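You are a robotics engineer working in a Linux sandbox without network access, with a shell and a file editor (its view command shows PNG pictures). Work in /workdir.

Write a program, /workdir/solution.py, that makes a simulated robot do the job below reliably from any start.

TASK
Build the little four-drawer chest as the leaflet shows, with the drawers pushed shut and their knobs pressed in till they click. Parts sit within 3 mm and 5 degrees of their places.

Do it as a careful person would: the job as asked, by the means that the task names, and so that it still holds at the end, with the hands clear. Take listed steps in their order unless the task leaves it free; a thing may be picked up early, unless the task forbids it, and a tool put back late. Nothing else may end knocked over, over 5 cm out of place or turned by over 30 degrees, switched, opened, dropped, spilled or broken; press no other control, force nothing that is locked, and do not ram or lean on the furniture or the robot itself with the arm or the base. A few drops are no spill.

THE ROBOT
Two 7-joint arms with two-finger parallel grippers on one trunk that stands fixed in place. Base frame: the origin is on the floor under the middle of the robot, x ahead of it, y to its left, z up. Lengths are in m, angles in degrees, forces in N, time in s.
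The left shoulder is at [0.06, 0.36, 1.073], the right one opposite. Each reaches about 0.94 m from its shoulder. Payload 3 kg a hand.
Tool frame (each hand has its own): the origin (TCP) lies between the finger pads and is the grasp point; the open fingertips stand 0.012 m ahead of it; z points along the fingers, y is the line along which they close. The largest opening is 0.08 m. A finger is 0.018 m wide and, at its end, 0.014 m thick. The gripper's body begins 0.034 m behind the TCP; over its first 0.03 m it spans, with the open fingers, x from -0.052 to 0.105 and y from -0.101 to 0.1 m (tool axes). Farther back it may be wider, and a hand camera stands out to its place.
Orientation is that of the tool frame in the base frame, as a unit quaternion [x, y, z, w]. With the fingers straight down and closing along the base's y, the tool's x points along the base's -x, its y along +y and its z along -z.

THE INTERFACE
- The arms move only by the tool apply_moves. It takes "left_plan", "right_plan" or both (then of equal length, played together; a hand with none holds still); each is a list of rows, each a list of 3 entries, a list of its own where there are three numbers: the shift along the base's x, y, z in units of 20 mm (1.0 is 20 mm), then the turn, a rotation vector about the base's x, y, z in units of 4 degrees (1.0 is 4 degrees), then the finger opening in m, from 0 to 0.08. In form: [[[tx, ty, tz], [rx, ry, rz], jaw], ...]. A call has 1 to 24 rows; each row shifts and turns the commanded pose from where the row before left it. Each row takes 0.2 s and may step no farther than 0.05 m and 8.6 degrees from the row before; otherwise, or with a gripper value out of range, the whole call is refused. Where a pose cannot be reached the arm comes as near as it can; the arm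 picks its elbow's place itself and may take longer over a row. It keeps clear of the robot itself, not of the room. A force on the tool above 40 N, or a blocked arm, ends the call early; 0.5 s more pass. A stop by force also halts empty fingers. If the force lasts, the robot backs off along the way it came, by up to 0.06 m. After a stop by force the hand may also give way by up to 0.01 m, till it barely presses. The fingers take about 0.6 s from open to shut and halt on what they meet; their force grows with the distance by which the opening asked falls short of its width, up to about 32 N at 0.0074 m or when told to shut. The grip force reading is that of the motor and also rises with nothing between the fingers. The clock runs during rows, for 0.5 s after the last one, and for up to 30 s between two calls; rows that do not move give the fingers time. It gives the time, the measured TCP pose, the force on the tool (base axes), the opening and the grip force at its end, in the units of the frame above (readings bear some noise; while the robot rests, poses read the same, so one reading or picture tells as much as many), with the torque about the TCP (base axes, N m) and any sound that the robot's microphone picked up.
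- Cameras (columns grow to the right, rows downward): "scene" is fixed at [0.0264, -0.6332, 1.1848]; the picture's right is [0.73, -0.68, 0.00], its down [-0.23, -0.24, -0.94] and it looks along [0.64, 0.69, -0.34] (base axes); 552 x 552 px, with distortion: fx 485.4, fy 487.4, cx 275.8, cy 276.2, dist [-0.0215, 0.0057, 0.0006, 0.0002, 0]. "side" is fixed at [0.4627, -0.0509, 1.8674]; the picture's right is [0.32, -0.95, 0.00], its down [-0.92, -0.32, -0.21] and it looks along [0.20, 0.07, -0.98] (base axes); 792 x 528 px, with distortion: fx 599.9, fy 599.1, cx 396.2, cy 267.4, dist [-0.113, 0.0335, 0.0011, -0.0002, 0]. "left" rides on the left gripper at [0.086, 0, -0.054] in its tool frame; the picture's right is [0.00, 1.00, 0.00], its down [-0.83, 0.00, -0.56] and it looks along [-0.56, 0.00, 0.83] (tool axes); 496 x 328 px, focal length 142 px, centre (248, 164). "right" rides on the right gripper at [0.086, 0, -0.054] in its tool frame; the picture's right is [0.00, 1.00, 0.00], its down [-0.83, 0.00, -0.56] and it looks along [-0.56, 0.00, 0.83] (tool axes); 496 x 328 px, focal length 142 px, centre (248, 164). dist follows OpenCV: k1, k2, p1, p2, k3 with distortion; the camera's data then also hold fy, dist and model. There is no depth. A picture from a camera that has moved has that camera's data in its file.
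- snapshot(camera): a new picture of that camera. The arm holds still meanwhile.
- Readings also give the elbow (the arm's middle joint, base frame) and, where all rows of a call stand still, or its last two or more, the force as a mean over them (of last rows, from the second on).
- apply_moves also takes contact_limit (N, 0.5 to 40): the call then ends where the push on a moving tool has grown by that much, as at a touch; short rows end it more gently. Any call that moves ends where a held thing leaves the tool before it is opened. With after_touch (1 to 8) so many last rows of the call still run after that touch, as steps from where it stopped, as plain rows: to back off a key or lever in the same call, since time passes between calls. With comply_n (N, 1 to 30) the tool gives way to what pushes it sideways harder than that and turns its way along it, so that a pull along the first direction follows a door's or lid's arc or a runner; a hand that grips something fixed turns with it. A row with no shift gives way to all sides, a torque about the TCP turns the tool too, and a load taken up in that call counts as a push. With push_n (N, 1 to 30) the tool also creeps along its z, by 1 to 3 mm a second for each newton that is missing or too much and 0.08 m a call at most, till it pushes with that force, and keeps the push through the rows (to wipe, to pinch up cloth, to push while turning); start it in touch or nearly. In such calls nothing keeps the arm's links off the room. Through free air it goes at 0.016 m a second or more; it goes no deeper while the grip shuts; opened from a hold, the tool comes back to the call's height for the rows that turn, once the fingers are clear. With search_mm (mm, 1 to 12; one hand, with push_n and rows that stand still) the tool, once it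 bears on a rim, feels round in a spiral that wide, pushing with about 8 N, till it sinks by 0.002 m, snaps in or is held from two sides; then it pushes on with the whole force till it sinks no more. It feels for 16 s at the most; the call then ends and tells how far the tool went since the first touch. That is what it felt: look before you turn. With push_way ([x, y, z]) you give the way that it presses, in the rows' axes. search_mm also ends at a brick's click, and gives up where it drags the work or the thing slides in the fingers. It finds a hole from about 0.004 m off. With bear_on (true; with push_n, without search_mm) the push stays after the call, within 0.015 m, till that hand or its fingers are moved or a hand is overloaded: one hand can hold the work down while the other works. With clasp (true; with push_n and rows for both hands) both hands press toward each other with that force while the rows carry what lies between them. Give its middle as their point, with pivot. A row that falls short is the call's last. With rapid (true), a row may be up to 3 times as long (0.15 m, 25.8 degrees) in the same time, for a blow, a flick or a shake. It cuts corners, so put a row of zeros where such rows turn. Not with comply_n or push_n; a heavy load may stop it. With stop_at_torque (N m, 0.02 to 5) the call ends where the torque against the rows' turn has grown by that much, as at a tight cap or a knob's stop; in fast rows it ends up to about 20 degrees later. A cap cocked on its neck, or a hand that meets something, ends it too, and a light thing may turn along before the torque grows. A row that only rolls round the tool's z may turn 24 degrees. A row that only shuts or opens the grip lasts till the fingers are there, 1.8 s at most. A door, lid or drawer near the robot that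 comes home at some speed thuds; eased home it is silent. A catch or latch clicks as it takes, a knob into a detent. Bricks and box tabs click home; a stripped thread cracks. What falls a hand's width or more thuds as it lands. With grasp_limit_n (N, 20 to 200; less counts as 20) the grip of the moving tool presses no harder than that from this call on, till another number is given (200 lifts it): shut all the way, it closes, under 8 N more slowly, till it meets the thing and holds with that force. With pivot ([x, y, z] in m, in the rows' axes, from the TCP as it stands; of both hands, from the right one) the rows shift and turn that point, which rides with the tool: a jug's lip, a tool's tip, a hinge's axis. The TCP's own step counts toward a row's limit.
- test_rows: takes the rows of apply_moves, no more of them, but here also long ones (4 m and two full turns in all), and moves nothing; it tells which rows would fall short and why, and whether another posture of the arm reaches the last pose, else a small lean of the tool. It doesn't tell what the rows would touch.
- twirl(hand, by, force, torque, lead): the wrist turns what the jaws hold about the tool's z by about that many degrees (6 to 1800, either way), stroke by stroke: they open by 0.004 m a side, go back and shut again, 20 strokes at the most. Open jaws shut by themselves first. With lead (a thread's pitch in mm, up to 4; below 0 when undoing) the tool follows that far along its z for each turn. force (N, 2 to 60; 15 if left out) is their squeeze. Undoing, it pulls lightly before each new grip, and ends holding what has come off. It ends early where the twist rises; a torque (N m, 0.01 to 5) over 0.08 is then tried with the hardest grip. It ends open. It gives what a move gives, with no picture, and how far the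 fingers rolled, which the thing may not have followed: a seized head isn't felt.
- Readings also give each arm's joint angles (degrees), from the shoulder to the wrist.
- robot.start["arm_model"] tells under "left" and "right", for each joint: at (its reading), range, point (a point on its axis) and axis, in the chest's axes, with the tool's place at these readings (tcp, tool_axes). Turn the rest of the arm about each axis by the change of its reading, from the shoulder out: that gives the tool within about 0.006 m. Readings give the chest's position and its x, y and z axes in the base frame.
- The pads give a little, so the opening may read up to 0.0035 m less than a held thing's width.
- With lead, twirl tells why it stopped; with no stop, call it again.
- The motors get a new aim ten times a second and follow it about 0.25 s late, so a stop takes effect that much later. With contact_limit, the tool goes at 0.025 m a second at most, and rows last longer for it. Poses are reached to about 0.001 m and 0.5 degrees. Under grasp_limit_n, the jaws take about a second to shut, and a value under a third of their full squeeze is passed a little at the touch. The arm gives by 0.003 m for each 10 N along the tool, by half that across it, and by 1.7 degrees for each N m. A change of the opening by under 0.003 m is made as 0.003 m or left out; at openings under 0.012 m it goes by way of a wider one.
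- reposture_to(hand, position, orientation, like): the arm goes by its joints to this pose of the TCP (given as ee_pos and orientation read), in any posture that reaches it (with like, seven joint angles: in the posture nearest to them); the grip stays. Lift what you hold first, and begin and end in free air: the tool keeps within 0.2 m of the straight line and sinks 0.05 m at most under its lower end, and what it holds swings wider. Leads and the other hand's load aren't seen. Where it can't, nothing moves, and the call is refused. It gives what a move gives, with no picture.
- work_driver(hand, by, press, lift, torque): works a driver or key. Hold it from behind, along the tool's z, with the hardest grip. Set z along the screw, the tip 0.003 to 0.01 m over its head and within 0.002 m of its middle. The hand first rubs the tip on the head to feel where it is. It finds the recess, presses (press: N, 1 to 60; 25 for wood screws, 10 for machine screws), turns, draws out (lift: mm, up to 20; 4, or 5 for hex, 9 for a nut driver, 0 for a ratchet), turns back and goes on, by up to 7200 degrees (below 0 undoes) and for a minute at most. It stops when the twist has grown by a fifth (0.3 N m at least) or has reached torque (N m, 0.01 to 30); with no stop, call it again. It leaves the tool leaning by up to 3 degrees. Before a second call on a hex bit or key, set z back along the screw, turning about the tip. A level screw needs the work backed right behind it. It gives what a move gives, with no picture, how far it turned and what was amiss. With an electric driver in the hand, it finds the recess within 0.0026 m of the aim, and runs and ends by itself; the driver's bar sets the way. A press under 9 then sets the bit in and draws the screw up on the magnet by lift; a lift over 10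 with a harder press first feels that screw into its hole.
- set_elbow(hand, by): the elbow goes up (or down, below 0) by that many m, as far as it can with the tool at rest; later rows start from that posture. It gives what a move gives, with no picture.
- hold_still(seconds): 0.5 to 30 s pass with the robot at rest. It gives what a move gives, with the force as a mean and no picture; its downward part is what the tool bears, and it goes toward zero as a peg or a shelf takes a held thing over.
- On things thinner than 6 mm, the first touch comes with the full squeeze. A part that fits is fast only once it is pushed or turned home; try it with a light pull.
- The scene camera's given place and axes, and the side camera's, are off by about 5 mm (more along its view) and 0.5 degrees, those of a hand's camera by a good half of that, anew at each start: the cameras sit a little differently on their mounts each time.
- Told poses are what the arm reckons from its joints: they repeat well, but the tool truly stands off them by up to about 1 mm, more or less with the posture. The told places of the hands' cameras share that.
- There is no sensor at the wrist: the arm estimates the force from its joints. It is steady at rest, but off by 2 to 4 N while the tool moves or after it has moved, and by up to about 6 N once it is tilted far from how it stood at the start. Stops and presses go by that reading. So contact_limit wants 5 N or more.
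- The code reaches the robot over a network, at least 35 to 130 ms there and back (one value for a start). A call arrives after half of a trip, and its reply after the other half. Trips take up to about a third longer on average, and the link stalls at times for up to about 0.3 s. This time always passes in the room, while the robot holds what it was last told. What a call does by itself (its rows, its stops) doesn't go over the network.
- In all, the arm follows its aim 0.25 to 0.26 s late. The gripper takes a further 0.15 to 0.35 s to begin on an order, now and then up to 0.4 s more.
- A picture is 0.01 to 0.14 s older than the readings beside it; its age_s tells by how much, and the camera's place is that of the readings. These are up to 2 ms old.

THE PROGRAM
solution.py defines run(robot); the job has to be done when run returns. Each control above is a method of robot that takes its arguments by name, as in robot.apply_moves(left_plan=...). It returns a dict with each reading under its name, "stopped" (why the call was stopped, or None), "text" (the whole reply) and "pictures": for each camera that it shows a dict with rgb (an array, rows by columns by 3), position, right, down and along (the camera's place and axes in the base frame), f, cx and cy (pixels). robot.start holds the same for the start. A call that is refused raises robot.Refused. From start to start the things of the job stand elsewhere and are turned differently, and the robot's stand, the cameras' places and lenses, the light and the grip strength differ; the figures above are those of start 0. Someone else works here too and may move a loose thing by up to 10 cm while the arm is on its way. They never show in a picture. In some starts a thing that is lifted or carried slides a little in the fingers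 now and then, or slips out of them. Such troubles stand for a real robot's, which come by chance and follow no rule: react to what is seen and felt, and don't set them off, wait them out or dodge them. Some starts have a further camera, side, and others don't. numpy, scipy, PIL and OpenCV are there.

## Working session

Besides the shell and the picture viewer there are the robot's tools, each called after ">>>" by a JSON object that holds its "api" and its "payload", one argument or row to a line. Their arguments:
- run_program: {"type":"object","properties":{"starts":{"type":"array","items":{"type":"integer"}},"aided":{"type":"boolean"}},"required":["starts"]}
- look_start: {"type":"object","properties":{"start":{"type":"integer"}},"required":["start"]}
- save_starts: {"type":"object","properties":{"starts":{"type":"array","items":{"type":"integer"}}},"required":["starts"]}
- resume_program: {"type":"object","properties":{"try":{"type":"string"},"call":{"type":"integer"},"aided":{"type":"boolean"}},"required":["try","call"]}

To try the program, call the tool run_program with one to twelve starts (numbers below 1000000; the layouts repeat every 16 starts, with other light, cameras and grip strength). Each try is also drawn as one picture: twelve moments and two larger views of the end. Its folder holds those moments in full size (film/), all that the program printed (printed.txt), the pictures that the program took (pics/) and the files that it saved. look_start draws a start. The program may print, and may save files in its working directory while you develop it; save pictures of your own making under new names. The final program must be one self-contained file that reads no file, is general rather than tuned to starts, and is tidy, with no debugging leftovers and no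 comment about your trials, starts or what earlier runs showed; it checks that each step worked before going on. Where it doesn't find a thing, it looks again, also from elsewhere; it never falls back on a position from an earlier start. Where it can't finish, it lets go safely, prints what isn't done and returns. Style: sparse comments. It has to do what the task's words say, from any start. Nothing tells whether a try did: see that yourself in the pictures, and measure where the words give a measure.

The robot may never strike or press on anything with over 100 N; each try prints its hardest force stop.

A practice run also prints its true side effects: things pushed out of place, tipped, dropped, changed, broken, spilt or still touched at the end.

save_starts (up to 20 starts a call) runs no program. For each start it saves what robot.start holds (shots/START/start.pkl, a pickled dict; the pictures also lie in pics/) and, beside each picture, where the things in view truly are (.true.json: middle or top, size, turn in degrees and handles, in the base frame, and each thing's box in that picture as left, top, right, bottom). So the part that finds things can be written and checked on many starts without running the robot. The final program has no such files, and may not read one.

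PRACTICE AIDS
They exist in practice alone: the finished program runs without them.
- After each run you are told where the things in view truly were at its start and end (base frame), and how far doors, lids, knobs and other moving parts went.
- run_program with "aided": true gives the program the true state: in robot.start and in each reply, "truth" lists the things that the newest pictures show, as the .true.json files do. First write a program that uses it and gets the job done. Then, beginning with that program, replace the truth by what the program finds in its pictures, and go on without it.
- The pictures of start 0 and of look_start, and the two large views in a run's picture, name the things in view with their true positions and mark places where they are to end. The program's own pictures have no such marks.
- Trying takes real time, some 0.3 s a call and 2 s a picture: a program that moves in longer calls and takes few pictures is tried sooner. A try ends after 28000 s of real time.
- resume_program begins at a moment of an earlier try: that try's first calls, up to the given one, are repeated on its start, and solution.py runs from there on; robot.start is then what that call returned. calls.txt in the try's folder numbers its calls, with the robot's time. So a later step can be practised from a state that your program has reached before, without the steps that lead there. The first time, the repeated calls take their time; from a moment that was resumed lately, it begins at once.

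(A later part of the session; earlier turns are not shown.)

```bash
cd /workdir && cat src/k_job.py
```

```text
# ---------------------------------------------------------------- the job

DRAWER_WAY = [mm(0, -128, 6), mm(0, -106, 0.75), mm(0, -40, 0.75)]
KNOB_WAY = [KNOB_SEAT @ mm(0, -45, 0), KNOB_SEAT]
HOLD_SPOTS = [(x, 0.042, 0.132) for x in (0, -0.03, 0.03, -0.07, 0.07)] + [(x, 0.022, 0.132) for x in (-0.07, 0.07)]
DRAWER_PUSH = tool_at((0, -0.0615, 0.026), 90, FRONT_TILT, True)


def on_tips(T, flip):
    """The tool pose that has the lowest edge of its leaning fingertips where T has its origin."""
    return T @ mm(9 if flip else -9, 0, -12)


# Leaning fingertips set into a slot of the plinth, by which it can be slid and turned.
WEDGES = [Grip(mm(x, y, 22) @ turn("z", heading) @ on_tips(tool_at((-0.003, 0, -0.005), 0, 30, flip), flip), jaw, 0)
          for x, y, jaw in [(0, -3.5, 0.055)] + [(x, y, jaw) for y, jaw in ((3, 0.06), (-18, 0.03), (24, 0.03))
                                                 for x in (-PITCH, PITCH)]
          for flip in (False, True) for heading in (0, 180)]
# Fingertips pressed on its rim, which only draw it along.
DRAGS = [Grip(mm(x, y, 22) @ on_tips(tool_at((0, 0, 0), heading, 30), False), 0.04, 0)
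         for x, y, heading in ((0, -60, 90), (0, 63, -90), (-82, 0, 0), (82, 0, 180))]


class Job(Handler):
    def __init__(self, robot):
        super().__init__(robot)
        self.station = None

    # ---- where the chest is built

    def gap_middle(self, x):
        """The bench's y halfway between rack and board at its x."""
        back, sides = inv(self.world.bench.pose), []
        for plate in (self.world.rack, self.world.board):
            points = move(back @ plate.pose, plate.shape.points)
            points = points[np.abs(points[:, 0] - x) < 0.08]
            sides.append(points[np.abs(points[:, 1]).argmin(), 1])
        return np.mean(sides), np.sign(sides[0] - sides[1])

    def front_poses(self, chest):
        """Where the tool has to be for the drawers and knobs of a chest with this pose."""
        return [chest @ seat @ X @ grip.pose for seat in DRAWER_SEATS
                for way, grip in ((DRAWER_WAY, DRAWER_GRIPS[0]), (KNOB_WAY, KNOB_GRIPS[0])) for X in way]

    def holds(self, arm, chest):
        """Options for bearing on the top with shut fingers, out of the way of the hand that works at the front."""
        things = [hand_at(T, 0.06) for T in self.front_poses(chest)[8:]]
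        carcass = Thing("chest", self.world.carcass, chest)
        for tilt, spot, heading, roll in itertools.product((0, 15, 30, 45, 60), HOLD_SPOTS, range(0, 360, 30), (0, 180, 90, 270)):
            T = chest @ tool_at(spot, heading, tilt) @ turn("z", roll)
            T = shifted(T, T[:3, 3] - fingertip(T))
            poses = [raised(T, 0.05), T]
            if in_range(arm, poses) and clear(poses[::-1], 0, things, 0.012) and clear([raised(T, 0.004)], 0, [carcass]):
                yield arm, poses, None

    def suits(self, chest):
        world, back = self.world, self.world.panels[3]
        arm, front = self.nearest_arms(world.board.pose)[0], self.front_poses(chest)
        fixed = [world.bench, world.rack, world.board]
        if any(touch(PLINTH, raised(chest, 0.008), t.shape, t.pose, 0.006) for t in fixed):
            return False
        if not (clear(front, 0.06, fixed + world.knobs + world.drawers, 0.002) and self.postures(arm, front)):
            return False
        backs = ([back.pose @ grip.pose, chest @ back.seat @ turn("z", a) @ grip.pose] for grip in BACK_GRIPS for a in (0, 180))
        return (any(self.postures(hand, [poses[0], raised(poses[1], 0.12), poses[1]]) for poses in backs for hand in self.arms)
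                and any(self.postures(arm.other, poses) for _, poses, _ in self.holds(arm.other, chest)))

    def choose_station(self):
        for yaw, x, aside in itertools.product((0, 20, -20, 50, -50), (0.135, 0.115, 0.1, 0.085), (0.025, 0.012, 0)):
            y, to_rack = self.gap_middle(x)
            station = self.world.bench.pose @ flat(x, y + to_rack * aside, 0, yaw) @ FACING
            if self.suits(station):
                self.station = station
                return
        raise Trouble("no place to build the chest at")

    # ---- step 1: the plinth

    def plinth_path(self):
        world, start = self.world, self.world.chest.pose
        things = world.obstacles(world.chest, world.bench, world.leaflet, *world.dowels)
        spots = [move(world.bench.pose, (x, self.gap_middle(x)[0] + dy, 0))
                 for x in (0.16, 0.135, 0.19, 0.11, 0.22) for dy in (0, 0.008, -0.008)]
        ways = [[]] + [[frame(p, start[:3, :3]), frame(p, self.station[:3, :3])] for p in spots]
        for margin, way in itertools.product((0.012, 0.005, 0.001), ways):
            path = sampled([start, *way, self.station], 0.01, 5)
            free = [T for T in path if min(apart(T, end)[0] + apart(T, end)[1] * 0.002 for end in (start, self.station)) > 2 * margin]
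            if not any(touch(PLINTH, T, t.shape, t.pose, margin) for T in free for t in things):
                return path
        raise Trouble("no room to slide the plinth")

    def clear_dowels(self, path):
        """Stands the dowels aside that are in the plinth's way or would be shut in by the chest."""
        world = self.world
        for dowel in world.dowels:
            others, walls = world.obstacles(world.chest, *world.panels), Thing("chest", world.walls, self.station)
            takes = ([backed(T, 0.06), T, raised(T, 0.11)] for T in (dowel.pose @ grip.pose for grip in DOWEL_GRIPS))
            in_way = any(touch(PLINTH, T, DOWEL, dowel.pose, 0.01) for T in path)
            if in_way or not any(clear(poses, 0.024, others) and clear(sampled(poses, 0.02, 9), 0.024, [walls], 0.005)
                                 and any(self.postures(arm, poses) for arm in self.arms) for poses in takes):
                if not self.relocate([dowel], DOWEL_GRIPS, self.free_places(dowel, path[::2])) and in_way:
                    raise Trouble("a dowel is in the plinth's way")

    def free_places(self, part, plinths):
        """Places on level ground where the part stands well apart from everything, the nearest first."""
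        world = self.world
        points = np.vstack([move(t.pose, t.shape.points) for t in world.obstacles(part, world.bench, world.leaflet)])
        points = points[points[:, 2] > world.level + 0.012]
        tree = cKDTree(np.vstack([points] + [move(T, PLINTH.points) for T in plinths])[:, :2])
        spots = np.mgrid[0.035:0.2:0.012, -0.4:0.4:0.012, 0:1].reshape(3, -1).T
        spots = move(world.bench.pose, spots[np.abs(spots[:, 1] - self.gap_middle(0.14)[0]) > 0.145])
        spots = spots[tree.query(spots[:, :2])[0] > 0.034]
        places = []
        for p in spots[np.argsort(np.linalg.norm(spots - part.pose[:3, 3], axis=1))]:
            T = world.stood(frame(p, part.pose[:3, :3]), part.shape)
            even = len({world.ground(p + 0.012 * np.array([a, b, 0])) for a in (-1, 1) for b in (-1, 1)}) == 1
            if (even and all(apart(T, other)[0] > 0.025 for other in places) and world.vacant(part, raised(T, 0.002), 0)
                    and not any(touch(PLINTH, P, part.shape, T) for P in plinths)):
                places.append(T)
                if len(places) == 8:
                    break
        return places

    def strokes(self, path):
        for wedges, share in itertools.product((WEDGES, DRAGS), (1, 0.7, 0.45, 0.25)):
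            stretch = path[:max(2, int(share * len(path)))]
            for wedge in wedges if wedges is WEDGES or apart(path[0], stretch[-1])[1] < 8 else []:
                poses = [T @ wedge.pose for T in stretch]
                checked = [raised(poses[0], 0.06), raised(poses[0], 0.03)] + poses[::2] + [poses[-1], raised(poses[-1], 0.04)]
                for arm in self.nearest_arms(poses[0], poses[-1]):
                    if in_range(arm, poses) and clear(checked, wedge.jaw, self.obstacles(arm, self.world.chest), 0.004):
                        yield arm, checked[1:2] + poses[:-1:max(4, len(poses) // 10)] + checked[-2:], (wedge, stretch)

    def bring_plinth(self):
        chest = self.world.chest
        for _ in range(10):
            off, angle = apart(chest.pose, self.station)
            if off < 0.006 and angle < 3:
                self.station = chest.pose
                return self.clear_dowels([chest.pose])
            path = self.plinth_path()
            self.clear_dowels(path)
            option = self.choose(self.strokes(path))
            if not option:
                raise Trouble("no way to slide the plinth")
            arm, _, (wedge, stretch) = option
            arm.jaw = wedge.jaw
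            self.travel(arm, raised(chest.pose @ wedge.pose, 0.06))
            for height in (0.02, 0.008):
                view = arm.look()
                self.sight(view, chest)
                if self.world.slot_contrast([view]) < -0.05:
                    chest.pose = chest.pose @ turn("z", 180)
                if np.any(np.greater(apart(chest.pose, path[0]), (0.008, 6))):
                    raise Trouble("the plinth is not as it was")
                arm.go(raised(chest.pose @ wedge.pose, height), pace=0.02)
            arm.feel(-UP * 0.012)
            if arm.pose[2, 3] > (chest.pose @ wedge.pose)[2, 3] + 0.003:
                raise Trouble("the fingertips missed the plinth's slot", chest)
            arm.press(-UP, 8, 3)
            poses = [T @ wedge.pose for T in sampled([chest.pose] + stretch[1:], 0.005, 3)]
            arm.play([between(A, B) * [1, 1, 0, 0, 0, 1] for A, B in zip(poses, poses[1:])], push_n=8, push_way=[0, 0, -1])
            chest.pose = flat(*(arm.pose @ inv(wedge.pose))[:2, 3], self.world.level, yaw_of(arm.pose @ inv(wedge.pose)))
            arm.shift(UP * 0.05)
            self.sight(arm.look(), chest)
        raise Trouble("the plinth does not get to its place")

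    # ---- steps 2 to 6: the carcass

    def fit_from_above(self, parts, grips, seats, depth, corner=None):
        loose, lean = [part for part in parts if not part.fitted], np.eye(4) if corner is None else leaning(corner, 5, 0)
        ways = [[raised(S, depth + 0.018), raised(S @ lean, 0.004), S] for S in seats]
        taken = self.fetch(loose, grips, self.world.chest, ways)
        if not taken:
            raise Trouble(f"no way to fit the {parts[0].name}", min(loose, key=lambda part: part.match))
        arm, way = taken
        self.lower(arm, way[-1], depth, corner)

    def fit_panel(self, panel):
        if panel.shape is BACK:
            self.fit_from_above([panel], BACK_GRIPS, [panel.seat, panel.seat @ turn("z", 180)], 0.096)
        else:
            corner = {LEFT_SIDE: (-6, -53, 0), RIGHT_SIDE: (6, 53, 0), MIDDLE: (-6, -46.5, 0)}[panel.shape]
            self.fit_from_above([panel], PANEL_GRIPS, [panel.seat], 0.008, np.array(corner) * MM)

    def fit_dowel(self, seat):
        self.fit_from_above(self.world.dowels, DOWEL_GRIPS, [seat @ turn("z", a) for a in range(0, 360, 90)], 0.014)

    def fit_top(self):
        top = self.world.top
        self.fit_from_above([top], TOP_GRIPS, [top.seat, top.seat @ turn("z", 180)], 0.016)

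    # ---- steps 7 and 8: drawers and knobs

    def steady_chest(self):
        if self.steadying:
            return
        chest = self.world.chest
        option = self.choose(self.holds(self.nearest_arms(self.world.board.pose)[1], chest.pose))
        if not option:
            raise Trouble("no way to hold the chest")
        arm, (above, T), _ = option
        arm.jaw = 0
        self.travel(arm, above)
        if self.sight(arm.look(), chest, enough=0.35) > 0.008:
            raise Trouble("the chest has been moved")
        arm.go(raised(T, 0.008), pace=0.02)
        arm.feel(-UP * 0.014)
        arm.press(-UP, 26, bear_on=True)
        self.steadying = arm

    def leave_chest(self):
        if self.steadying:
            arm, self.steadying = self.steadying, None
            arm.shift(UP * 0.04, 0.008)

    def fetch_from_board(self, parts, grips, ref, way):
        """Picks up a drawer or knob for the front. One that is out of the wrist's reach is first set down nearer."""
        loose = [part for part in parts if not part.fitted]

        def handy(place):
            twin = Thing("twin", parts[0].shape, place)
            return any(self.postures(arm, poses) for arm, poses, _ in self.carries([twin], grips, ref, [way]))

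        for _ in range(3):
            self.steady_chest()
            taken = self.fetch(loose, grips, ref, [way])
            if taken:
                return taken[0]
            homes = [part.holder.pose @ part.home for part in parts]
            places = [T for T in homes if all(apart(T, part.pose)[0] > 0.05 for part in loose) and handy(T)]
            self.leave_chest()
            if not self.relocate(loose, SHIFTING_GRIPS[parts[0].shape], places):
                break
        raise Trouble(f"no way to take a {parts[0].name}", min(loose, key=lambda part: part.match))

    def fit_drawer(self, seat):
        world, chest = self.world, self.world.chest
        arm = self.fetch_from_board(world.drawers, DRAWER_GRIPS, chest, [seat @ X for X in DRAWER_WAY])
        drawer = arm.held
        self.travel(arm, self.tool_for(arm, chest.pose @ seat @ DRAWER_WAY[0]))
        for _ in range(4):
            self.align(arm, chest, seat @ DRAWER_WAY[1])
            inward, goal = chest.pose[:3, 1], chest.pose @ seat @ mm(0, 0, 0.75)
            if self.enter(arm, goal, inward, 0.093):
                arm.feel(inward * (self.short(arm, goal, inward) - 0.04), 10)
            if self.short(arm, goal, inward) < 0.046:
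                self.release(arm, -inward * 0.035)
                return world.attach(drawer, seat)
            arm.shift(inward * (self.short(arm, goal, inward) - 0.112), 0.006)
        raise Trouble("the drawer does not go into its opening")

    def shut(self, seat):
        """Pushes a drawer home with the shut fingertips."""
        self.steady_chest()
        arm, chest = self.steadying.other, self.world.chest
        inward, home = chest.pose[:3, 1], chest.pose @ seat @ DRAWER_PUSH
        arm.grip(0)
        if not self.choose([(arm, [shifted(home, -inward * 0.055), shifted(home, -inward * 0.003)], None)]):
            raise Trouble("no way to shut the drawer")
        self.travel(arm, shifted(home, -inward * 0.055))
        for limit in (7, 14, 22):
            arm.feel(inward * (between(arm.pose, home)[:3] @ inward + 0.004), limit)
            stop = arm.pose
            if between(stop, home)[:3] @ inward < 1.5 * MM:
                break
        arm.shift(-inward * 0.05)
        self.sight(arm.look(), chest, 0.4)
        if between(stop, chest.pose @ seat @ DRAWER_PUSH)[:3] @ inward > 5 * MM:
            raise Trouble("the drawer is not shut")

    def fit_knob(self, drawer):
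        chest = self.world.chest
        arm = self.fetch_from_board(self.world.knobs, KNOB_GRIPS, drawer, KNOB_WAY)
        knob, clicks = arm.held, arm.clicks
        self.travel(arm, self.tool_for(arm, drawer.pose @ KNOB_WAY[0]))
        for _ in range(3):
            self.align(arm, drawer, KNOB_SEAT @ mm(0, -38, 0))
            inward, goal = chest.pose[:3, 1], drawer.pose @ KNOB_SEAT
            for force in (12, 17, 23) if self.enter(arm, goal, inward, 0.0072) else ():
                if arm.clicks == clicks:
                    arm.press(inward, force, 6)
            if arm.clicks > clicks:
                self.release(arm, -inward * 0.045)
                return self.world.attach(knob, drawer.seat @ KNOB_SEAT)
            arm.shift(inward * (self.short(arm, goal, inward) - 0.05), 0.008)
        raise Trouble("the knob does not click in")

    # ---- the whole

    def attempt(self, step, *arguments):
        """Does a step, and again after a trouble, unless its part has been fitted by then."""
        lost, fitted = [], self.world.fitted
        for tries_left in range(6, -1, -1):
            try:
                self.recover(lost)
                return fitted == self.world.fitted and step(*arguments)
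            except Trouble as trouble:
                print("trouble:", trouble)
                if not tries_left:
                    raise
                lost += [trouble.missing] * (trouble.missing not in lost + [None])

    def recover(self, lost):
        for arm in self.arms:
            self.put_back(arm)
        while lost:
            self.leave_chest()
            self.search(lost[-1])
            lost.pop()

    def build(self):
        world = self.world
        self.attempt(self.find_bench)
        self.attempt(self.survey)
        self.choose_station()
        self.attempt(self.bring_plinth)
        for panel in world.panels:
            self.attempt(self.fit_panel, panel)
        for seat in DOWEL_SEATS:
            self.attempt(self.fit_dowel, seat)
        self.attempt(self.fit_top)
        for seat in DRAWER_SEATS:
            self.attempt(self.fit_drawer, seat)
            self.attempt(self.shut, seat)
        for drawer in sorted(world.drawers, key=lambda drawer: drawer.seat[2, 3]):
            self.attempt(self.fit_knob, drawer)

    def withdraw(self):
        """Lets go of everything and takes the hands clear."""
        for step, *arguments in [(self.put_back, arm) for arm in self.arms] + [(self.leave_chest,)] + [(self.retire, arm) for arm in self.arms]:
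            try:
                step(*arguments)
            except Trouble as trouble:
                print("trouble:", trouble)


def run(robot):
    job = Job(robot)
    try:
        job.build()
    except Trouble as trouble:
        print("Not finished:", trouble, "- not fitted:", ", ".join(p.name for p in job.world.parts[1:] if not p.fitted))
    job.withdraw()
```

```bash
cd /workdir && cat src/a_base.py src/c_parts.py src/f_arm.py src/i_seer.py
```

```text
"""Builds the four-drawer chest. Parts are found by fitting their edges to the hand cameras' pictures."""
import copy
import functools
import itertools
import re
from collections import namedtuple

import cv2
import numpy as np
from scipy import fft, linalg, ndimage
from scipy.spatial import cKDTree
from scipy.spatial.transform import Rotation

MM = 0.001
UP = np.array([0.0, 0.0, 1.0])
HANDS = ("left", "right")


# ---------------------------------------------------------------- frames

def frame(p=(0, 0, 0), R=None):
    T = np.eye(4)
    T[:3, 3] = p
    if R is not None:
        T[:3, :3] = R
    return T


def mm(x, y, z):
    return frame(np.array([x, y, z]) * MM)


def turn(axis, degrees):
    return frame(R=Rotation.from_euler(axis, degrees, degrees=True).as_matrix())


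def inv(T):
    return frame(-T[:3, :3].T @ T[:3, 3], T[:3, :3].T)


def move(T, points):
    return np.asarray(points) @ T[:3, :3].T + T[:3, 3]


def shifted(T, d):
    return frame(d) @ T


def nudged(T, step):
    """T shifted by step[:3] and turned about its own origin by step[3:], in its parent's axes."""
    return frame(T[:3, 3] + step[:3], Rotation.from_rotvec(step[3:]).as_matrix() @ T[:3, :3])


def between(A, B):
    return np.r_[B[:3, 3] - A[:3, 3], Rotation.from_matrix(B[:3, :3] @ A[:3, :3].T).as_rotvec()]


def apart(A, B):
    d = between(A, B)
    return np.linalg.norm(d[:3]), np.degrees(np.linalg.norm(d[3:]))


def yaw_of(T):
    return np.degrees(np.arctan2(T[1, 0], T[0, 0]))


def flat(x, y, z, yaw):
    return frame((x, y, z)) @ turn("z", yaw)


def wrap(degrees):
    return (degrees + 180) % 360 - 180


def unit(v):
    return v / np.maximum(np.linalg.norm(v, axis=-1, keepdims=True), 1e-12)


# Parts in their own axes: x to the right as seen from the chest's front, y to the back, z up from the foot.
PITCH = 67.3
SLOT_WALLS = [(6.25, PITCH - 6.25, -50.25, 56.25, 14, 22), (PITCH + 6.25, 92, -50.25, 56.25, 14, 22)]
PLINTH = Shape([(-92, 92, -72, 72, 0, 14), (-92, 92, -72, -50.25, 14, 22), (-92, 92, 56.25, 72, 14, 22),
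                (-6.25, 6.25, 43.25, 56.25, 14, 22)] + SLOT_WALLS + mirrored(SLOT_WALLS))
SIDE_BOXES = [(-6, 6, -53, 41, 0, 104), (-6, 1, 41, 47.6, 0, 104), (-6, 6, 47.6, 53, 0, 104), (6, 12, -50, 40, 54, 59)]
LEFT_SIDE = Shape(SIDE_BOXES, holes=[(2, (0, -3, 104), 4.25)])
RIGHT_SIDE = Shape(mirrored(SIDE_BOXES), holes=[(2, (0, -3, 104), 4.25)])
MIDDLE = Shape([(-6, 6, -46.5, 46.5, 0, 104), (-12, 12, -43.5, 46.5, 54, 59)])
BACK = Shape([(-65.5, 65.5, -3, 3, 0, 95.5)])
DOWEL = Shape(rods=[(2, (0, 0, 15), 4, 13.9), (2, (0, 0, 15), 2.9, 15)])
TOP = Shape([(-86, 86, -60, 60, 0, 14)], rods=[(0, (0, 0, 31), 7, 39)],
            holes=[(2, (-PITCH, 0, 14), 4.25), (2, (PITCH, 0, 14), 4.25)])
DRAWER_WALL = [(22.5, 27, -37.5, 46.5, 0, 43.5)]
DRAWER = Shape([(-27, 27, -46.5, -37.5, 0, 43.5), (-22.5, 22.5, 42, 46.5, 0, 40.5), (-22.5, 22.5, -37.5, 42, 0, 4)]
               + DRAWER_WALL + mirrored(DRAWER_WALL), holes=[(1, (0, -46.5, 22), 3)])
KNOB = Shape(rods=[(1, (0, -6.7, 0), 9, 6), (1, (0, 2.3, 0), 5, 3), (1, (0, 9, 0), 3, 3.7)])

RAILS = [(x + a, x + b, -123, -44, 9, 35) for x in (-99, -34, 31.5) for a, b in ((-12, -6.5), (6.5, 12))]
RACK = Shape([(-144, 145, -155, 155, 0, 9), (94, 130, 30, 130, 9, 21), (98, 103, -115, -25, 9, 35.5),
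              (109.6, 114.6, -115, -25, 9, 35.5)] + RAILS, step=4)
BOARD = Shape([(-138, 138, -123.5, 123.5, 0, 9)], step=4)
BENCH = Shape([(-25, 600, -650, 650, -40, 0)], step=8)
COLUMNS = (-109.5, -36.5, 36.5, 109.5)

# ---------------------------------------------------------------- arms

OPEN = 0.08
DOWN = np.diag([-1.0, 1.0, -1.0, 1.0])


class Trouble(Exception):
    """A step went wrong; missing is the part that has to be looked for again, if any."""

    def __init__(self, message, missing=None):
        super().__init__(message)
        self.missing = missing


def tool_at(p, heading, tilt=0, flip=False):
    """Fingers down, leaning by tilt toward heading; the camera is behind them, or ahead if flipped."""
    return frame(p) @ turn("z", heading) @ turn("y", -tilt) @ turn("z", 180 * flip) @ DOWN


def raised(T, dz):
    return shifted(T, UP * dz)


def at_height(T, z):
    return raised(T, z - T[2, 3])


def sampled(poses, length, degrees):
    """The poses with more of them in between, at most so far apart."""
    dense = [poses[0]]
    for A, B in zip(poses, poses[1:]):
        off, angle = apart(A, B)
        count, d = int(np.ceil(max(off / length, angle / degrees))), between(A, B)
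        dense += [nudged(A, d * (i + 1) / count) for i in range(count)]
    return dense


class Arm:
    def __init__(self, robot, hand, state):
        self.robot, self.hand, self.state = robot, hand, state
        chest = frame(state["chest position"], np.array(state["chest axes"]).T)
        self.chain = Chain(state["arm_model"][hand], chest)
        self.eye = Eye(hand)
        self.jaw = OPEN
        self.other = self.held = self.grip_used = None
        self.clicks = 0
        self.aim = self.pose

    def reading(self, name):
        return np.array(self.state[f"{self.hand}_{name}"])

    @property
    def pose(self):
        return frame(self.reading("ee_pos"), Rotation.from_quat(self.reading("orientation")).as_matrix())

    @property
    def force(self):
        return self.reading("wrist_force")

    @property
    def width(self):
        return float(self.reading("gripper_width"))

    @property
    def joints(self):
        return np.radians(self.reading("joint angles"))

    def call(self, control, **arguments):
        try:
            reply = getattr(self.robot, control)(**arguments)
        except self.robot.Refused as refusal:
            self.aim = self.pose
            raise Trouble(f"the robot refused a move: {refusal}")
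        self.state.update(reply)
        off, angle = apart(self.aim, self.pose)
        if reply["stopped"] or "push_n" in arguments or off > 1.3 * MM or angle > 0.7:
            self.aim = self.pose
        self.clicks += bool(re.search("heard:.*(snap|click)", reply["text"]))
        if self.held and ("left the tool" in (reply["stopped"] or "") or self.width < 2 * MM):
            part, self.held = self.held, None
            part.pose, part.hand = self.pose @ part.pose, None
            raise Trouble(f"the {part.name} slipped out of the fingers", part)
        return reply

    def row(self, step):
        return [[float(v) / 0.02 for v in step[:3]], [float(v) / 4 for v in np.degrees(step[3:])], float(self.jaw)]

    def play(self, steps, **options):
        steps, start = steps or [np.zeros(6)], self.aim
        for i in range(0, len(steps), 24):
            self.aim = functools.reduce(nudged, steps[i:i + 24], self.aim)
            reply = self.call("apply_moves", **{self.hand + "_plan": [self.row(s) for s in steps[i:i + 24]]}, **options)
            if reply["stopped"]:
                break
        if apart(start, self.aim)[0] > 0.03:
            self.aim = nudged(self.aim, between(self.aim, self.pose) / 2)
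        return reply

    def steps(self, poses, pace):
        """Eased steps through the poses, each at most pace long."""
        steps, here = [], self.aim
        for T in poses:
            d = between(here, T)
            size = max(np.linalg.norm(d[:3]) / pace, np.degrees(np.linalg.norm(d[3:])) / 8)
            if size < 1e-3 and len(poses) > 1:
                continue
            share = np.ones(max(1, int(np.ceil(size))))
            if len(share) > 1:
                share = np.r_[0.35, share[1:], 0.65, 0.25]
            steps += [d * s for s in share / share.sum()] + [np.zeros(6)] * int(size > 1)
            here = T
        return steps

    def go(self, *poses, pace=0.04, jaw=None, **options):
        if jaw is not None:
            self.jaw = jaw
        for way in (poses, poses[-1:]):
            reply = self.play(self.steps(way, pace), **options)
            off, angle = apart(self.pose, poses[-1])
            if reply["stopped"] or off > 0.01 or off < 1.3 * MM and angle < 0.7:
                break
        return reply

    def shift(self, d, pace=0.015, **options):
        rows = max(1, int(np.ceil(np.linalg.norm(d) / pace)))
        return self.play([np.r_[d / rows, 0, 0, 0]] * rows, **options)

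    def feel(self, d, limit=6):
        """Moves by d unless the hand touches something first; tells whether it did."""
        return bool(self.shift(d, 0.005, contact_limit=limit)["stopped"])

    def press(self, way, force, rows=4, **options):
        self.rest(rows, push_n=force, push_way=[float(v) for v in way], **options)

    def rest(self, rows=2, **options):
        return self.play([np.zeros(6)] * rows, **options)

    def grip(self, jaw, **options):
        self.jaw = jaw
        self.rest(1, **options)
        return self.width

    def look(self):
        picture = self.robot.snapshot(camera=self.hand)["pictures"][self.hand]
        return View(picture, self.eye, self.width, self.other.pose)

    def raise_elbow(self):
        """Brings the elbow back up if it has drifted to one side."""
        if self.chain.swing(self.chain.forward(self.joints[None])[2])[0] > 0.09:
            self.call("set_elbow", hand=self.hand, by=0.25)

    def can_follow(self, *poses):
        chain = (self.aim,) + poses
        rows = [self.row(between(A, B)) for A, B in zip(chain, poses)]
        try:
            return "fall short" not in self.robot.test_rows(**{self.hand + "_plan": rows})["text"]
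        except self.robot.Refused:
            return False

    def reposture(self, T, like):
        return self.call("reposture_to", hand=self.hand, position=T[:3, 3].tolist(),
                         orientation=Rotation.from_matrix(T[:3, :3]).as_quat().tolist(), like=np.degrees(like).tolist())


def make_arms(robot):
    state = dict(robot.start)
    left, right = (Arm(robot, hand, state) for hand in HANDS)
    left.other, right.other = right, left
    return left, right



# ---------------------------------------------------------------- looking

# Places of the hand over the bench: x, y, z, heading, tilt.
SURVEY = [(0.14, 0.27, 0.21, 0, 0), (0.17, 0.20, 0.21, -70, 0), (0.17, 0.30, 0.21, 70, 0), (0.22, 0.25, 0.21, 0, 20),
          (0.13, 0.03, 0.21, 0, 0), (0.20, 0.00, 0.19, -50, 15), (0.20, -0.02, 0.19, 50, 15),
          (0.17, -0.20, 0.17, 0, 0), (0.20, -0.19, 0.17, 70, 0), (0.23, -0.30, 0.17, 0, 15), (0.20, -0.34, 0.17, -70, 0)]
STANDING = sigmas(1.5, 1.5, 0.5, 0, 0, 1.5)


class Seer(Mover):
    def views_from(self, places):
        views = []
        for x, y, z, heading, tilt in places:
            poses = [self.world.bench.pose @ tool_at((x, y, z + dz), heading, tilt) for dz in (0, 0.05, 0.1)]
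            option = self.choose((arm, [T], None) for T in poses for arm in self.nearest_arms(T)
                                 if arm is not self.steadying and not arm.held
                                 and clear([T], OPEN, self.obstacles(arm), 0.015))
            if option:
                arm, (T,), _ = option
                self.try_travel(arm, T, OPEN)
                views.append(arm.look())
        return views

    def find_bench(self):
        views = [View(self.robot.start["pictures"][arm.hand], arm.eye, arm.width, arm.other.pose) for arm in self.arms]
        for view in views:
            calibrate_on_fingers(view)
        level = min(arm.chain.shoulder[2] for arm in self.arms) - 0.29
        for bearing in (0, -45, 45):
            mat = find_mat(views, level)
            self.world.bench.pose = turn("z", bearing) @ frame((0.5, 0, level)) if mat is None else mat
            views += self.views_from([(0, -0.1, 0.25, 0, 0), (0.13, 0.1, 0.25, 0, 0)])
            mat = find_mat(views, level)
            if mat is not None:
                self.world.bench.pose = find_mat(views, bench_height(views, mat))
                return
        raise Trouble("the work mat was not found")

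    def survey(self):
        world, views = self.world, []
        for offset in ((0, 0, 0, 0, 0), (-0.04, 0.05, 0.02, 0, 0), (0, -0.06, 0, -20, 0)):
            views += self.views_from(np.add(SURVEY, offset))
            if world.find_fixtures(views):
                break
        else:
            raise Trouble("rack and board were not found")
        for part in world.take_stock(views, [arm.eye for arm in self.arms]):
            self.search(part)

    def search(self, part):
        """Looks for a part round the place where it was last known, then all over the bench."""
        rounds, views, last = [SURVEY, np.add(SURVEY, (-0.03, 0.06, -0.04, 20, 0))], [], part.pose
        if last is not None:
            x, y, _ = move(inv(self.world.bench.pose), last[:3, 3])
            x = np.clip(x, 0.05, 0.22)
            rounds.insert(0, [(x, y, 0.16, heading, 10) for heading in (-60, 0, 60)])
        for places in rounds:
            views += self.views_from(places)
            if self.world.find(views, part):
                return self.world.follow_chest()
            part.pose = last
        raise Trouble(f"the {part.name} was not found")

    def sight(self, view, thing, enough=GOOD):
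        """Refines the pose of a thing that stands on something; returns by how much it was off."""
        before = thing.pose
        spreads = [sigmas(size, size, 0, 0, 0, min(0.03 * size / thing.shape.radius, 17)) for size in (7, 25)]
        if refine(view, thing, STANDING, spreads, self.world.scene) < enough:
            thing.pose = before
            raise Trouble(f"the {thing.name} is not where it was", thing)
        self.world.follow_chest()
        return np.linalg.norm(thing.pose[:3, 3] - before[:3, 3])

    def sight_held(self, view, part):
        """Measures how the part lies between the fingers, where it may have slid."""
        near, wide, axes = sigmas(1.2, 0.3, 1.2, 0.3, 0.8, 0.3), sigmas(9, 0, 9, 0, 2, 0), part.pose[:3, :3]
        if part.shape is DOWEL:  # dowel and knob are too small for the picture to tell how far away they are
            near, wide = sigmas(0.7, 0.7, 0.4, 0, 0, 0, axes), sigmas(0, 0, 9, 0, 0, 0, axes)
        elif part.shape is KNOB:
            near, wide = sigmas(0.3, 1, 0, 0, 0, 0, axes), sigmas(0, 6, 0, 0, 0, 0, axes)
        part.pose = part.gripped
        if refine(view, part, near, [wide], self.world.scene) < 0.4:
            part.pose = part.gripped
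        elif apart(part.pose, part.gripped)[0] > 2.5 * MM:
            part.gripped = part.pose
```

```bash
cd /workdir && cat src/b_shapes.py src/g_world.py
```

```text
# ---------------------------------------------------------------- shapes

class Shape:
    """Boxes (x0, x1, y0, y1, z0, z1), rods and hole rims (axis, centre, radius[, half length]), bare lines. In mm."""

    def __init__(self, boxes=(), rods=(), holes=(), wires=(), step=2.0):
        self.given_rods, self.given_holes = rods, holes
        self.boxes = np.array(boxes, float).reshape(-1, 3, 2) * MM
        self.rods = [(a, np.array(c) * MM, r * MM, h * MM) for a, c, r, h in rods]
        lines = self._box_edges(step * MM)
        for axis, centre, radius, half in self.rods:
            for sign in (-1, 1):
                end = np.eye(3)[axis] * sign
                lines.append(self._ring(axis, centre + end * half, radius, end, 1))
        for axis, centre, radius in holes:
            centre, side = np.array(centre) * MM, np.eye(3)[axis]
            out = -side if self.holds(centre[None] + side * 2e-4)[0] else side
            lines.append(self._ring(axis, centre, radius * MM, out, 0))
        for a, b in np.array(wires) * MM:
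            lines.append((np.linspace(a, b, 8), np.tile(unit(b - a), (8, 1)), np.zeros((8, 3))))
        self.points, self.tangents, self.outward = (np.vstack([l[i] for l in lines]) for i in range(3))
        self.line = np.concatenate([np.full(len(l[0]), i) for i, l in enumerate(lines)])
        self.low, self.high = self.points.min(0), self.points.max(0)
        halves = [(c, np.where(np.arange(3) == a, h, r)) for a, c, r, h in self.rods]
        self.solids = np.vstack([self.boxes] + [np.c_[c - h, c + h][None] for c, h in halves])
        self.middle, self.radius = (self.low + self.high) / 2, np.linalg.norm(self.high - self.low) / 2

    @staticmethod
    def _ring(axis, centre, radius, end, bulge):
        a = np.linspace(0, 2 * np.pi, 24, endpoint=False)[:, None]
        u, v = np.eye(3)[(axis + 1) % 3], np.eye(3)[(axis + 2) % 3]
        radial = np.cos(a) * u + np.sin(a) * v
        return centre + radius * radial, np.cos(a) * v - np.sin(a) * u, end + bulge * radial

    def _box_edges(self, step):
        spans = {}
        for box, axis in itertools.product(self.boxes, range(3)):
            for a, b in itertools.product(box[(axis + 1) % 3], box[(axis + 2) % 3]):
                spans.setdefault((axis, round(a, 6), round(b, 6)), []).extend(box[axis])
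        lines = []
        for (axis, a, b), ends in spans.items():
            t, u, v = np.eye(3)[[axis, (axis + 1) % 3, (axis + 2) % 3]]
            count = max(1, int(round((max(ends) - min(ends)) / step)))
            along = min(ends) + (np.arange(count) + 0.503) / count * (max(ends) - min(ends))
            points = along[:, None] * t + a * u + b * v
            corners = np.array([u + v, u - v, v - u, -u - v])
            filled = np.array([self.holds(points + 5e-5 * c) for c in corners]).T
            keep = filled.sum(1) % 2 == 1
            if keep.any():
                lines.append((points[keep], np.tile(t, (keep.sum(), 1)), -(filled @ corners)[keep]))
        return lines

    def holds(self, points):
        p = points[:, None]
        return ((p > self.boxes[..., 0]) & (p < self.boxes[..., 1])).all(2).any(1)

    def near(self, points, margin):
        p = points[((points > self.low - margin) & (points < self.high + margin)).all(1)][:, None]
        return ((p > self.solids[..., 0] - margin) & (p < self.solids[..., 1] + margin)).all(2).any()

    def distance(self, points):
        """From points to the shape's bounding box."""
        return np.linalg.norm(points - np.clip(points, self.low, self.high), axis=-1)

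    def outline(self, eye):
        """Edge samples as seen from eye: the fixed ones and the rods' two sides."""
        parts = [(self.points, self.tangents, self.outward, self.line)]
        for i, (axis, centre, radius, half) in enumerate(self.rods):
            t = np.eye(3)[axis]
            across = (eye - centre) * (1 - t)
            lean = min(radius / np.linalg.norm(across), 1.0)
            along = np.linspace(-half, half, max(3, int(2 * half / MM)))[1:-1, None] * t
            for sign in (-1, 1):
                out = lean * unit(across) + sign * np.sqrt(1 - lean ** 2) * np.cross(t, unit(across))
                parts.append((centre + radius * out + along, np.tile(t, (len(along), 1)),
                              np.tile(out, (len(along), 1)), np.full(len(along), 900 + 2 * i + (sign > 0))))
        return [np.concatenate(column) for column in zip(*parts)]

    def hides(self, eye, points):
        hidden = boxes_hide(self.boxes, eye, points)
        for axis, centre, radius, half in self.rods:
            side = np.arange(3) != axis
            o, d = eye - centre, points - eye + 1e-12
            a, b = (d[:, side] ** 2).sum(1), d[:, side] @ o[side]
            root = np.sqrt(np.maximum(b * b - a * (o[side] @ o[side] - radius ** 2), 0))
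            caps = (np.array([[-half], [half]]) - o[axis]) / d[:, axis]
            near, far = np.maximum((-b - root) / a, caps.min(0)), np.minimum((root - b) / a, caps.max(0))
            hidden |= (near < far) & (near < 1) & (far > 0)
        return hidden


def boxes_hide(boxes, eye, points):
    t = (boxes[None] - eye[:, None]) / (points - eye + 1e-12)[:, None, :, None]
    near, far = np.minimum(t[..., 0], t[..., 1]).max(2), np.maximum(t[..., 0], t[..., 1]).min(2)
    return ((near < far) & (near < 1) & (far > 0)).any(1)


def touch(a, A, b, B, margin=0.0):
    """Whether shape a at pose A comes within margin of shape b at pose B."""
    X = inv(A) @ B
    if a.distance(move(X, b.middle)) > b.radius + 2 * abs(margin):
        return False
    return a.near(move(X, b.points), margin) or b.near(move(inv(X), a.points), margin)


def mirrored(boxes):
    return [(-b[1], -b[0]) + tuple(b[2:]) for b in boxes]


def joined(members, step=2.0):
    """One shape of several, each given with a pose that is square to the axes."""
    boxes, rods, holes = [], [], []
    for shape, T in members:
        boxes += [np.sort(move(T, box.T), 0).T.ravel().round(6) / MM for box in shape.boxes]
        for kept, given in ((rods, shape.given_rods), (holes, shape.given_holes)):
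            kept += [(np.abs(T[:3, axis]).argmax(), move(T, np.array(centre) * MM) / MM, *sizes)
                     for axis, centre, *sizes in given]
    return Shape(boxes, rods, holes, step=step)



# ---------------------------------------------------------------- the bench and what is on it

FACING = turn("z", -90)
GOOD = 0.45
DOWEL_SEATS = [mm(x, 0, 104) for x in (-PITCH, PITCH)]
DRAWER_SEATS = [mm(x, -3.5, z) for z in (22, 73) for x in (-PITCH / 2, PITCH / 2)]
KNOB_SEAT = mm(0, -52, 22)


class Part(Thing):
    """A part of the chest; seat is its pose on the plinth, home its pose on the rack or board that holds it."""

    def __init__(self, name, shape, seat=None, holder=None, home=None):
        super().__init__(name, shape)
        self.seat, self.holder, self.home = seat, holder, home
        self.fitted, self.origin, self.gripped = False, None, None


class World:
    def __init__(self):
        self.bench, self.leaflet = Thing("bench", BENCH), Thing("leaflet", BENCH)
        self.rack, self.board = rack, board = Thing("rack", RACK), Thing("board", BOARD)
        self.chest = Part("plinth", PLINTH)
        self.panels = [Part("left side panel", LEFT_SIDE, mm(-PITCH, 3, 14), rack, mm(-99, -82, 9)),
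                       Part("right side panel", RIGHT_SIDE, mm(PITCH, 3, 14), rack, mm(31, -82, 9)),
                       Part("middle panel", MIDDLE, mm(0, -3.5, 14), rack, mm(-34, -85, 9)),
                       Part("back panel", BACK, mm(0, 47.3, 22), rack, mm(106, -70, 9) @ turn("z", 90))]
        self.dowels = [Part("dowel", DOWEL) for _ in DOWEL_SEATS]
        self.top = Part("top", TOP, mm(0, 0, 118))
        self.drawers = [Part("drawer", DRAWER, None, board, mm(x, 47, 9)) for x in COLUMNS]
        self.knobs = [Part("knob", KNOB, None, board, mm(x - 0.6, -79, 18)) for x in COLUMNS]
        self.parts = [self.chest, *self.panels, *self.dowels, self.top, *self.drawers, *self.knobs]
        self.walls = joined([(PLINTH, np.eye(4))] + [(part.shape, part.seat) for part in self.panels])
        self.carcass = joined([(self.walls, np.eye(4)), (TOP, self.top.seat)])

    @property
    def level(self):
        return self.bench.pose[2, 3]

    @property
    def scene(self):
        """Everything with a known pose that can hide something."""
        return [t for t in [self.rack, self.board] + self.parts if t.pose is not None]

    @property
    def fitted(self):
        return [part for part in self.parts if part.fitted]

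    def obstacles(self, *but):
        return [t for t in self.scene + [self.bench, self.leaflet] if t.pose is not None and not t.hand and t not in but]

    def ground(self, point):
        """The height of the flat surface under a point."""
        for plate in (self.rack, self.board):
            p = move(inv(plate.pose), point)
            if (np.abs(p[:2]) < plate.shape.high[:2]).all():
                return plate.pose[2, 3] + 9 * MM
        return self.level

    def stood(self, pose, shape):
        """The pose raised or lowered till the shape rests on the surface under its middle."""
        return raised(pose, self.ground(move(pose, shape.middle)) - move(pose, shape.points)[:, 2].min())

    def vacant(self, part, pose, margin=-2.5 * MM):
        core = move(pose, 0.75 * part.shape.points + 0.25 * part.shape.middle)
        return not any(touch(part.shape, pose, t.shape, t.pose, margin)
                       or t in self.parts and t.shape.distance(move(inv(t.pose), core)).min() == 0
                       for t in self.obstacles(part, self.leaflet, *self.fitted * (part is self.chest)))

    def attach(self, part, seat):
        """Notes the part as fitted. Those of the carcass become one shape with the plinth."""
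        part.seat, part.fitted, part.hand = seat, True, None
        if part.holder is not self.board:
            part.pose = None
            built = [(p.shape, p.seat) for p in self.fitted if p.holder is not self.board]
            self.chest.shape = joined([(PLINTH, np.eye(4))] + built)
        self.follow_chest()

    def follow_chest(self):
        for part in self.drawers + self.knobs:
            if part.fitted:
                part.pose = self.chest.pose @ part.seat

    def chart(self, views, scene=()):
        return Chart(views, self.bench.pose, (-0.04, 0.42, -0.56, 0.56), scene=scene)

    def best_views(self, views, thing):
        points, others = move(thing.pose, thing.shape.points[::7]), [t for t in self.scene if t is not thing]
        return sorted(views, key=lambda v: -v.sees(points, others).sum() / apart(v.camera, thing.pose)[0] ** 2)[:4]

    def choose(self, views, thing, poses, spread=ON_BENCH, enough=GOOD):
        """Gives the thing the best matching of the poses, or none."""
        outcomes = [(0.0, None)]
        for thing.pose in poses:
            fit(self.best_views(views, thing), {thing: spread}, self.scene)
            outcomes.append((thing.match * thing.count / (thing.count + 15), thing.pose))
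        thing.match, thing.pose = max(outcomes, key=lambda o: o[0])
        if thing.match < enough:
            thing.pose = None
        return thing.pose is not None

    def find_fixtures(self, views):
        """Finds rack and board, each as one shape with the parts that it holds."""
        chart, found = self.chart(views), []
        for plate in (self.rack, self.board):
            stored = [(part.shape, part.home) for part in self.parts if part.holder is plate]
            loaded = Thing(plate.name, joined([(plate.shape, np.eye(4))] + stored, 3))
            poses = [T for _, T in chart.scan(loaded.shape, np.eye(4), np.arange(-115, -64, 1.5), 3)]
            self.choose(views, loaded, poses, sigmas(20, 20, 5, 0, 0, 10), 0.3)
            found.append(loaded)
        if all(loaded.pose is not None for loaded in found):
            self.rack.pose, self.board.pose = (loaded.pose for loaded in found)
            self.set_level((self.rack.pose[2, 3] + self.board.pose[2, 3]) / 2)
            return True

    def set_level(self, z):
        self.bench.pose = at_height(self.bench.pose, z)
        for thing in self.scene:
            thing.pose = self.stood(thing.pose, thing.shape) if thing in self.parts else at_height(thing.pose, z)

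    def find_leaflet(self, views):
        """The leaflet as steps that lean back from its white foot."""
        chart = Chart(views, self.bench.pose, (0.28, 0.46, -0.56, 0.56), 4 * MM, self.scene)
        light = chart.blend(0, lambda picture: picture.min(2, keepdims=True), 0.1)[..., 0]
        white = ndimage.binary_opening(light > 0.75 * np.percentile(light, 96), iterations=2)
        cells = chart.corner + np.argwhere(white & (white.sum(1, keepdims=True) > 25)) * chart.cell
        if len(cells):
            front, y = cells[:, 0].min(), np.median(cells[:, 1])
            boxes = [(front + 0.3 * z, 0.6, y - 0.33, y + 0.33, z, z + 0.03) for z in np.arange(0, 0.3, 0.03)]
            self.leaflet.shape, self.leaflet.pose = Shape(np.array(boxes) / MM, step=12), self.bench.pose

    def find_by_edges(self, views, part):
        chart, poses = self.chart(views), []
        for lift in (0, 9):
            for score, T in chart.scan(part.shape, mm(0, 0, lift), np.arange(0, 360, 3), 12):
                if abs(self.ground(T[:3, 3]) - T[2, 3]) < 2 * MM and self.vacant(part, T, -5 * MM):
                    poses.append((score, T))
        poses = [T @ turn("z", a) for _, T in sorted(poses, key=lambda p: -p[0])[:3] for a in (0, 180)]
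        poses += [T for T in [part.origin] if T is not None and self.vacant(part, T)]
        poses = [T for T in poses if part.pose is None or T[:3, 0] @ part.pose[:3, 0] > 0]
        if self.choose(views, part, poses) and part.shape is PLINTH and self.slot_contrast(views) < 0:
            self.choose(views, part, [part.pose @ turn("z", 180)])
        return part.pose is not None

    def slot_contrast(self, views):
        """The plinth's slots are darker than its face, so this is below 0 if it is taken the wrong way round."""
        spots = np.array([(x + dx, y + dy, 22) for x, y in ((0, -46.7), (-PITCH, 53.2), (PITCH, 53.2))
                          for dx in (-3, 0, 3) for dy in (-1, 0, 1)]) * MM
        slots, faces = (move(self.chest.pose, spots * (a, a, 1)) for a in (1, -1))
        total = count = 0
        for view in views:
            dark, light = (np.log(view.sample(view.project(p)[None]).mean(2)[0].clip(0) + 5) for p in (slots, faces))
            weight = view.sees(slots + MM * UP, self.scene) * view.sees(faces + MM * UP, self.scene)
            weight = weight / apart(view.camera, self.chest.pose)[0] ** 4
            total, count = total + weight @ (light - dark), count + weight.sum()
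        return total / (count + 1e-6)

    def find_dowel(self, views, dowel):
        """Dowels are too thin for a scan of edges: it takes small pale spots, and fits the edges there."""
        others = [part for part in self.obstacles(dowel) if part in self.parts]
        chart, outcomes = self.chart(views, others), [(0.036, None)]
        score = cv2.GaussianBlur(np.minimum(*(chart.blend(z, paleness) for z in (0.016, 0.027))), (0, 0), 1)
        score -= np.maximum(*(cv2.morphologyEx(score, cv2.MORPH_OPEN, np.ones(n)) for n in ((1, 13), (13, 1))))
        score -= 2 * ndimage.median_filter(score, 15)
        for cell in peaks(score, 7, 20):
            dowel.pose = self.stood(frame(chart.points(cell, 0)[0]), DOWEL)
            room = min(part.shape.distance(move(inv(part.pose) @ dowel.pose, DOWEL.middle / 2)) for part in others)
            if score[tuple(cell)] > 0.05 and room > 5 * MM:
                locate(self.best_views(views, dowel), dowel, sigmas(8, 8, 0, 0, 0, 0), self.scene)
                pose = self.stood(dowel.pose, DOWEL)
                if self.vacant(dowel, raised(pose, 4 * MM), -1.5 * MM):
                    outcomes.append((score[tuple(cell)] * dowel.match * dowel.count / (dowel.count + 15), pose))
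        dowel.pose = max(outcomes, key=lambda o: o[0])[1]
        return dowel.pose is not None

    def find_knob(self, views, knob):
        """Knobs shine too much for a scan of edges: it matches their plan with what has the colour of brass."""
        chart = self.chart(views, [part for part in self.obstacles(knob) if part in self.parts])
        outcomes, yaws = [(0.1, None)], np.arange(0, 360, 7.5)
        grid = np.mgrid[-22:22.1:0.5, -22:22.1:0.5, 0:1].reshape(3, -1).T * MM
        for lift in (0, 0.009):
            brass, scores = chart.blend(lift + 0.009, brassiness)[..., 0], []
            for yaw in yaws:
                spots = move(turn("z", -yaw), grid)[:, None]
                plan = ((spots > KNOB.solids[..., 0]) & (spots < KNOB.solids[..., 1])).all(2).any(1).reshape(89, 89)
                plan = cv2.GaussianBlur(plan.astype(np.float32), (0, 0), 2)[::4, ::4]
                rim = cv2.dilate(plan, np.ones((7, 7))) - plan
                scores.append(cv2.filter2D(brass, -1, plan / plan.sum() - rim / rim.sum()))
            best = np.max(scores, 0)
            for i, j in peaks(best, 9, 12):
                yaw = yaws[np.argmax([score[i, j] for score in scores])]
                pose = frame(chart.points((i, j), lift + 0.009)[0], self.bench.pose[:3, :3]) @ turn("z", yaw)
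                if abs(self.ground(pose[:3, 3]) - self.level - lift) < 2 * MM and self.vacant(knob, pose):
                    outcomes.append((best[i, j], pose))
        knob.match, knob.pose = max(outcomes, key=lambda o: o[0])
        return knob.pose is not None

    def find(self, views, part):
        return {DOWEL: self.find_dowel, KNOB: self.find_knob}.get(part.shape, self.find_by_edges)(views, part)

    def take_stock(self, views, eyes):
        """Finds the parts, then refines them together with the cameras. Returns those not found."""
        stored = [part for part in self.parts if part.holder]
        for part in stored:
            part.pose = part.holder.pose @ part.home
        for part in (self.chest, self.top):
            self.find_by_edges(views, part)
        for lift in (2, 2, 0):
            free = {thing: sigmas(2, 2, lift, 0, 0, 1) for thing in self.scene}
            fit(views, free | {eye: sigmas(1, 1, 1, 0.3, 0.3, 0.3) for eye in eyes}, reaches=(2, 1.2))
            sunk = [p.pose[2, 3] - self.stood(p.pose, p.shape)[2, 3] for p in self.scene if p in self.parts]
            self.set_level((self.rack.pose[2, 3] + self.board.pose[2, 3]) / 2 + np.median(sunk))
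        for dowel in self.dowels:
            self.find_dowel(views, dowel)
        self.find_leaflet(views)
        return [part for part in self.parts if part.pose is None]
```

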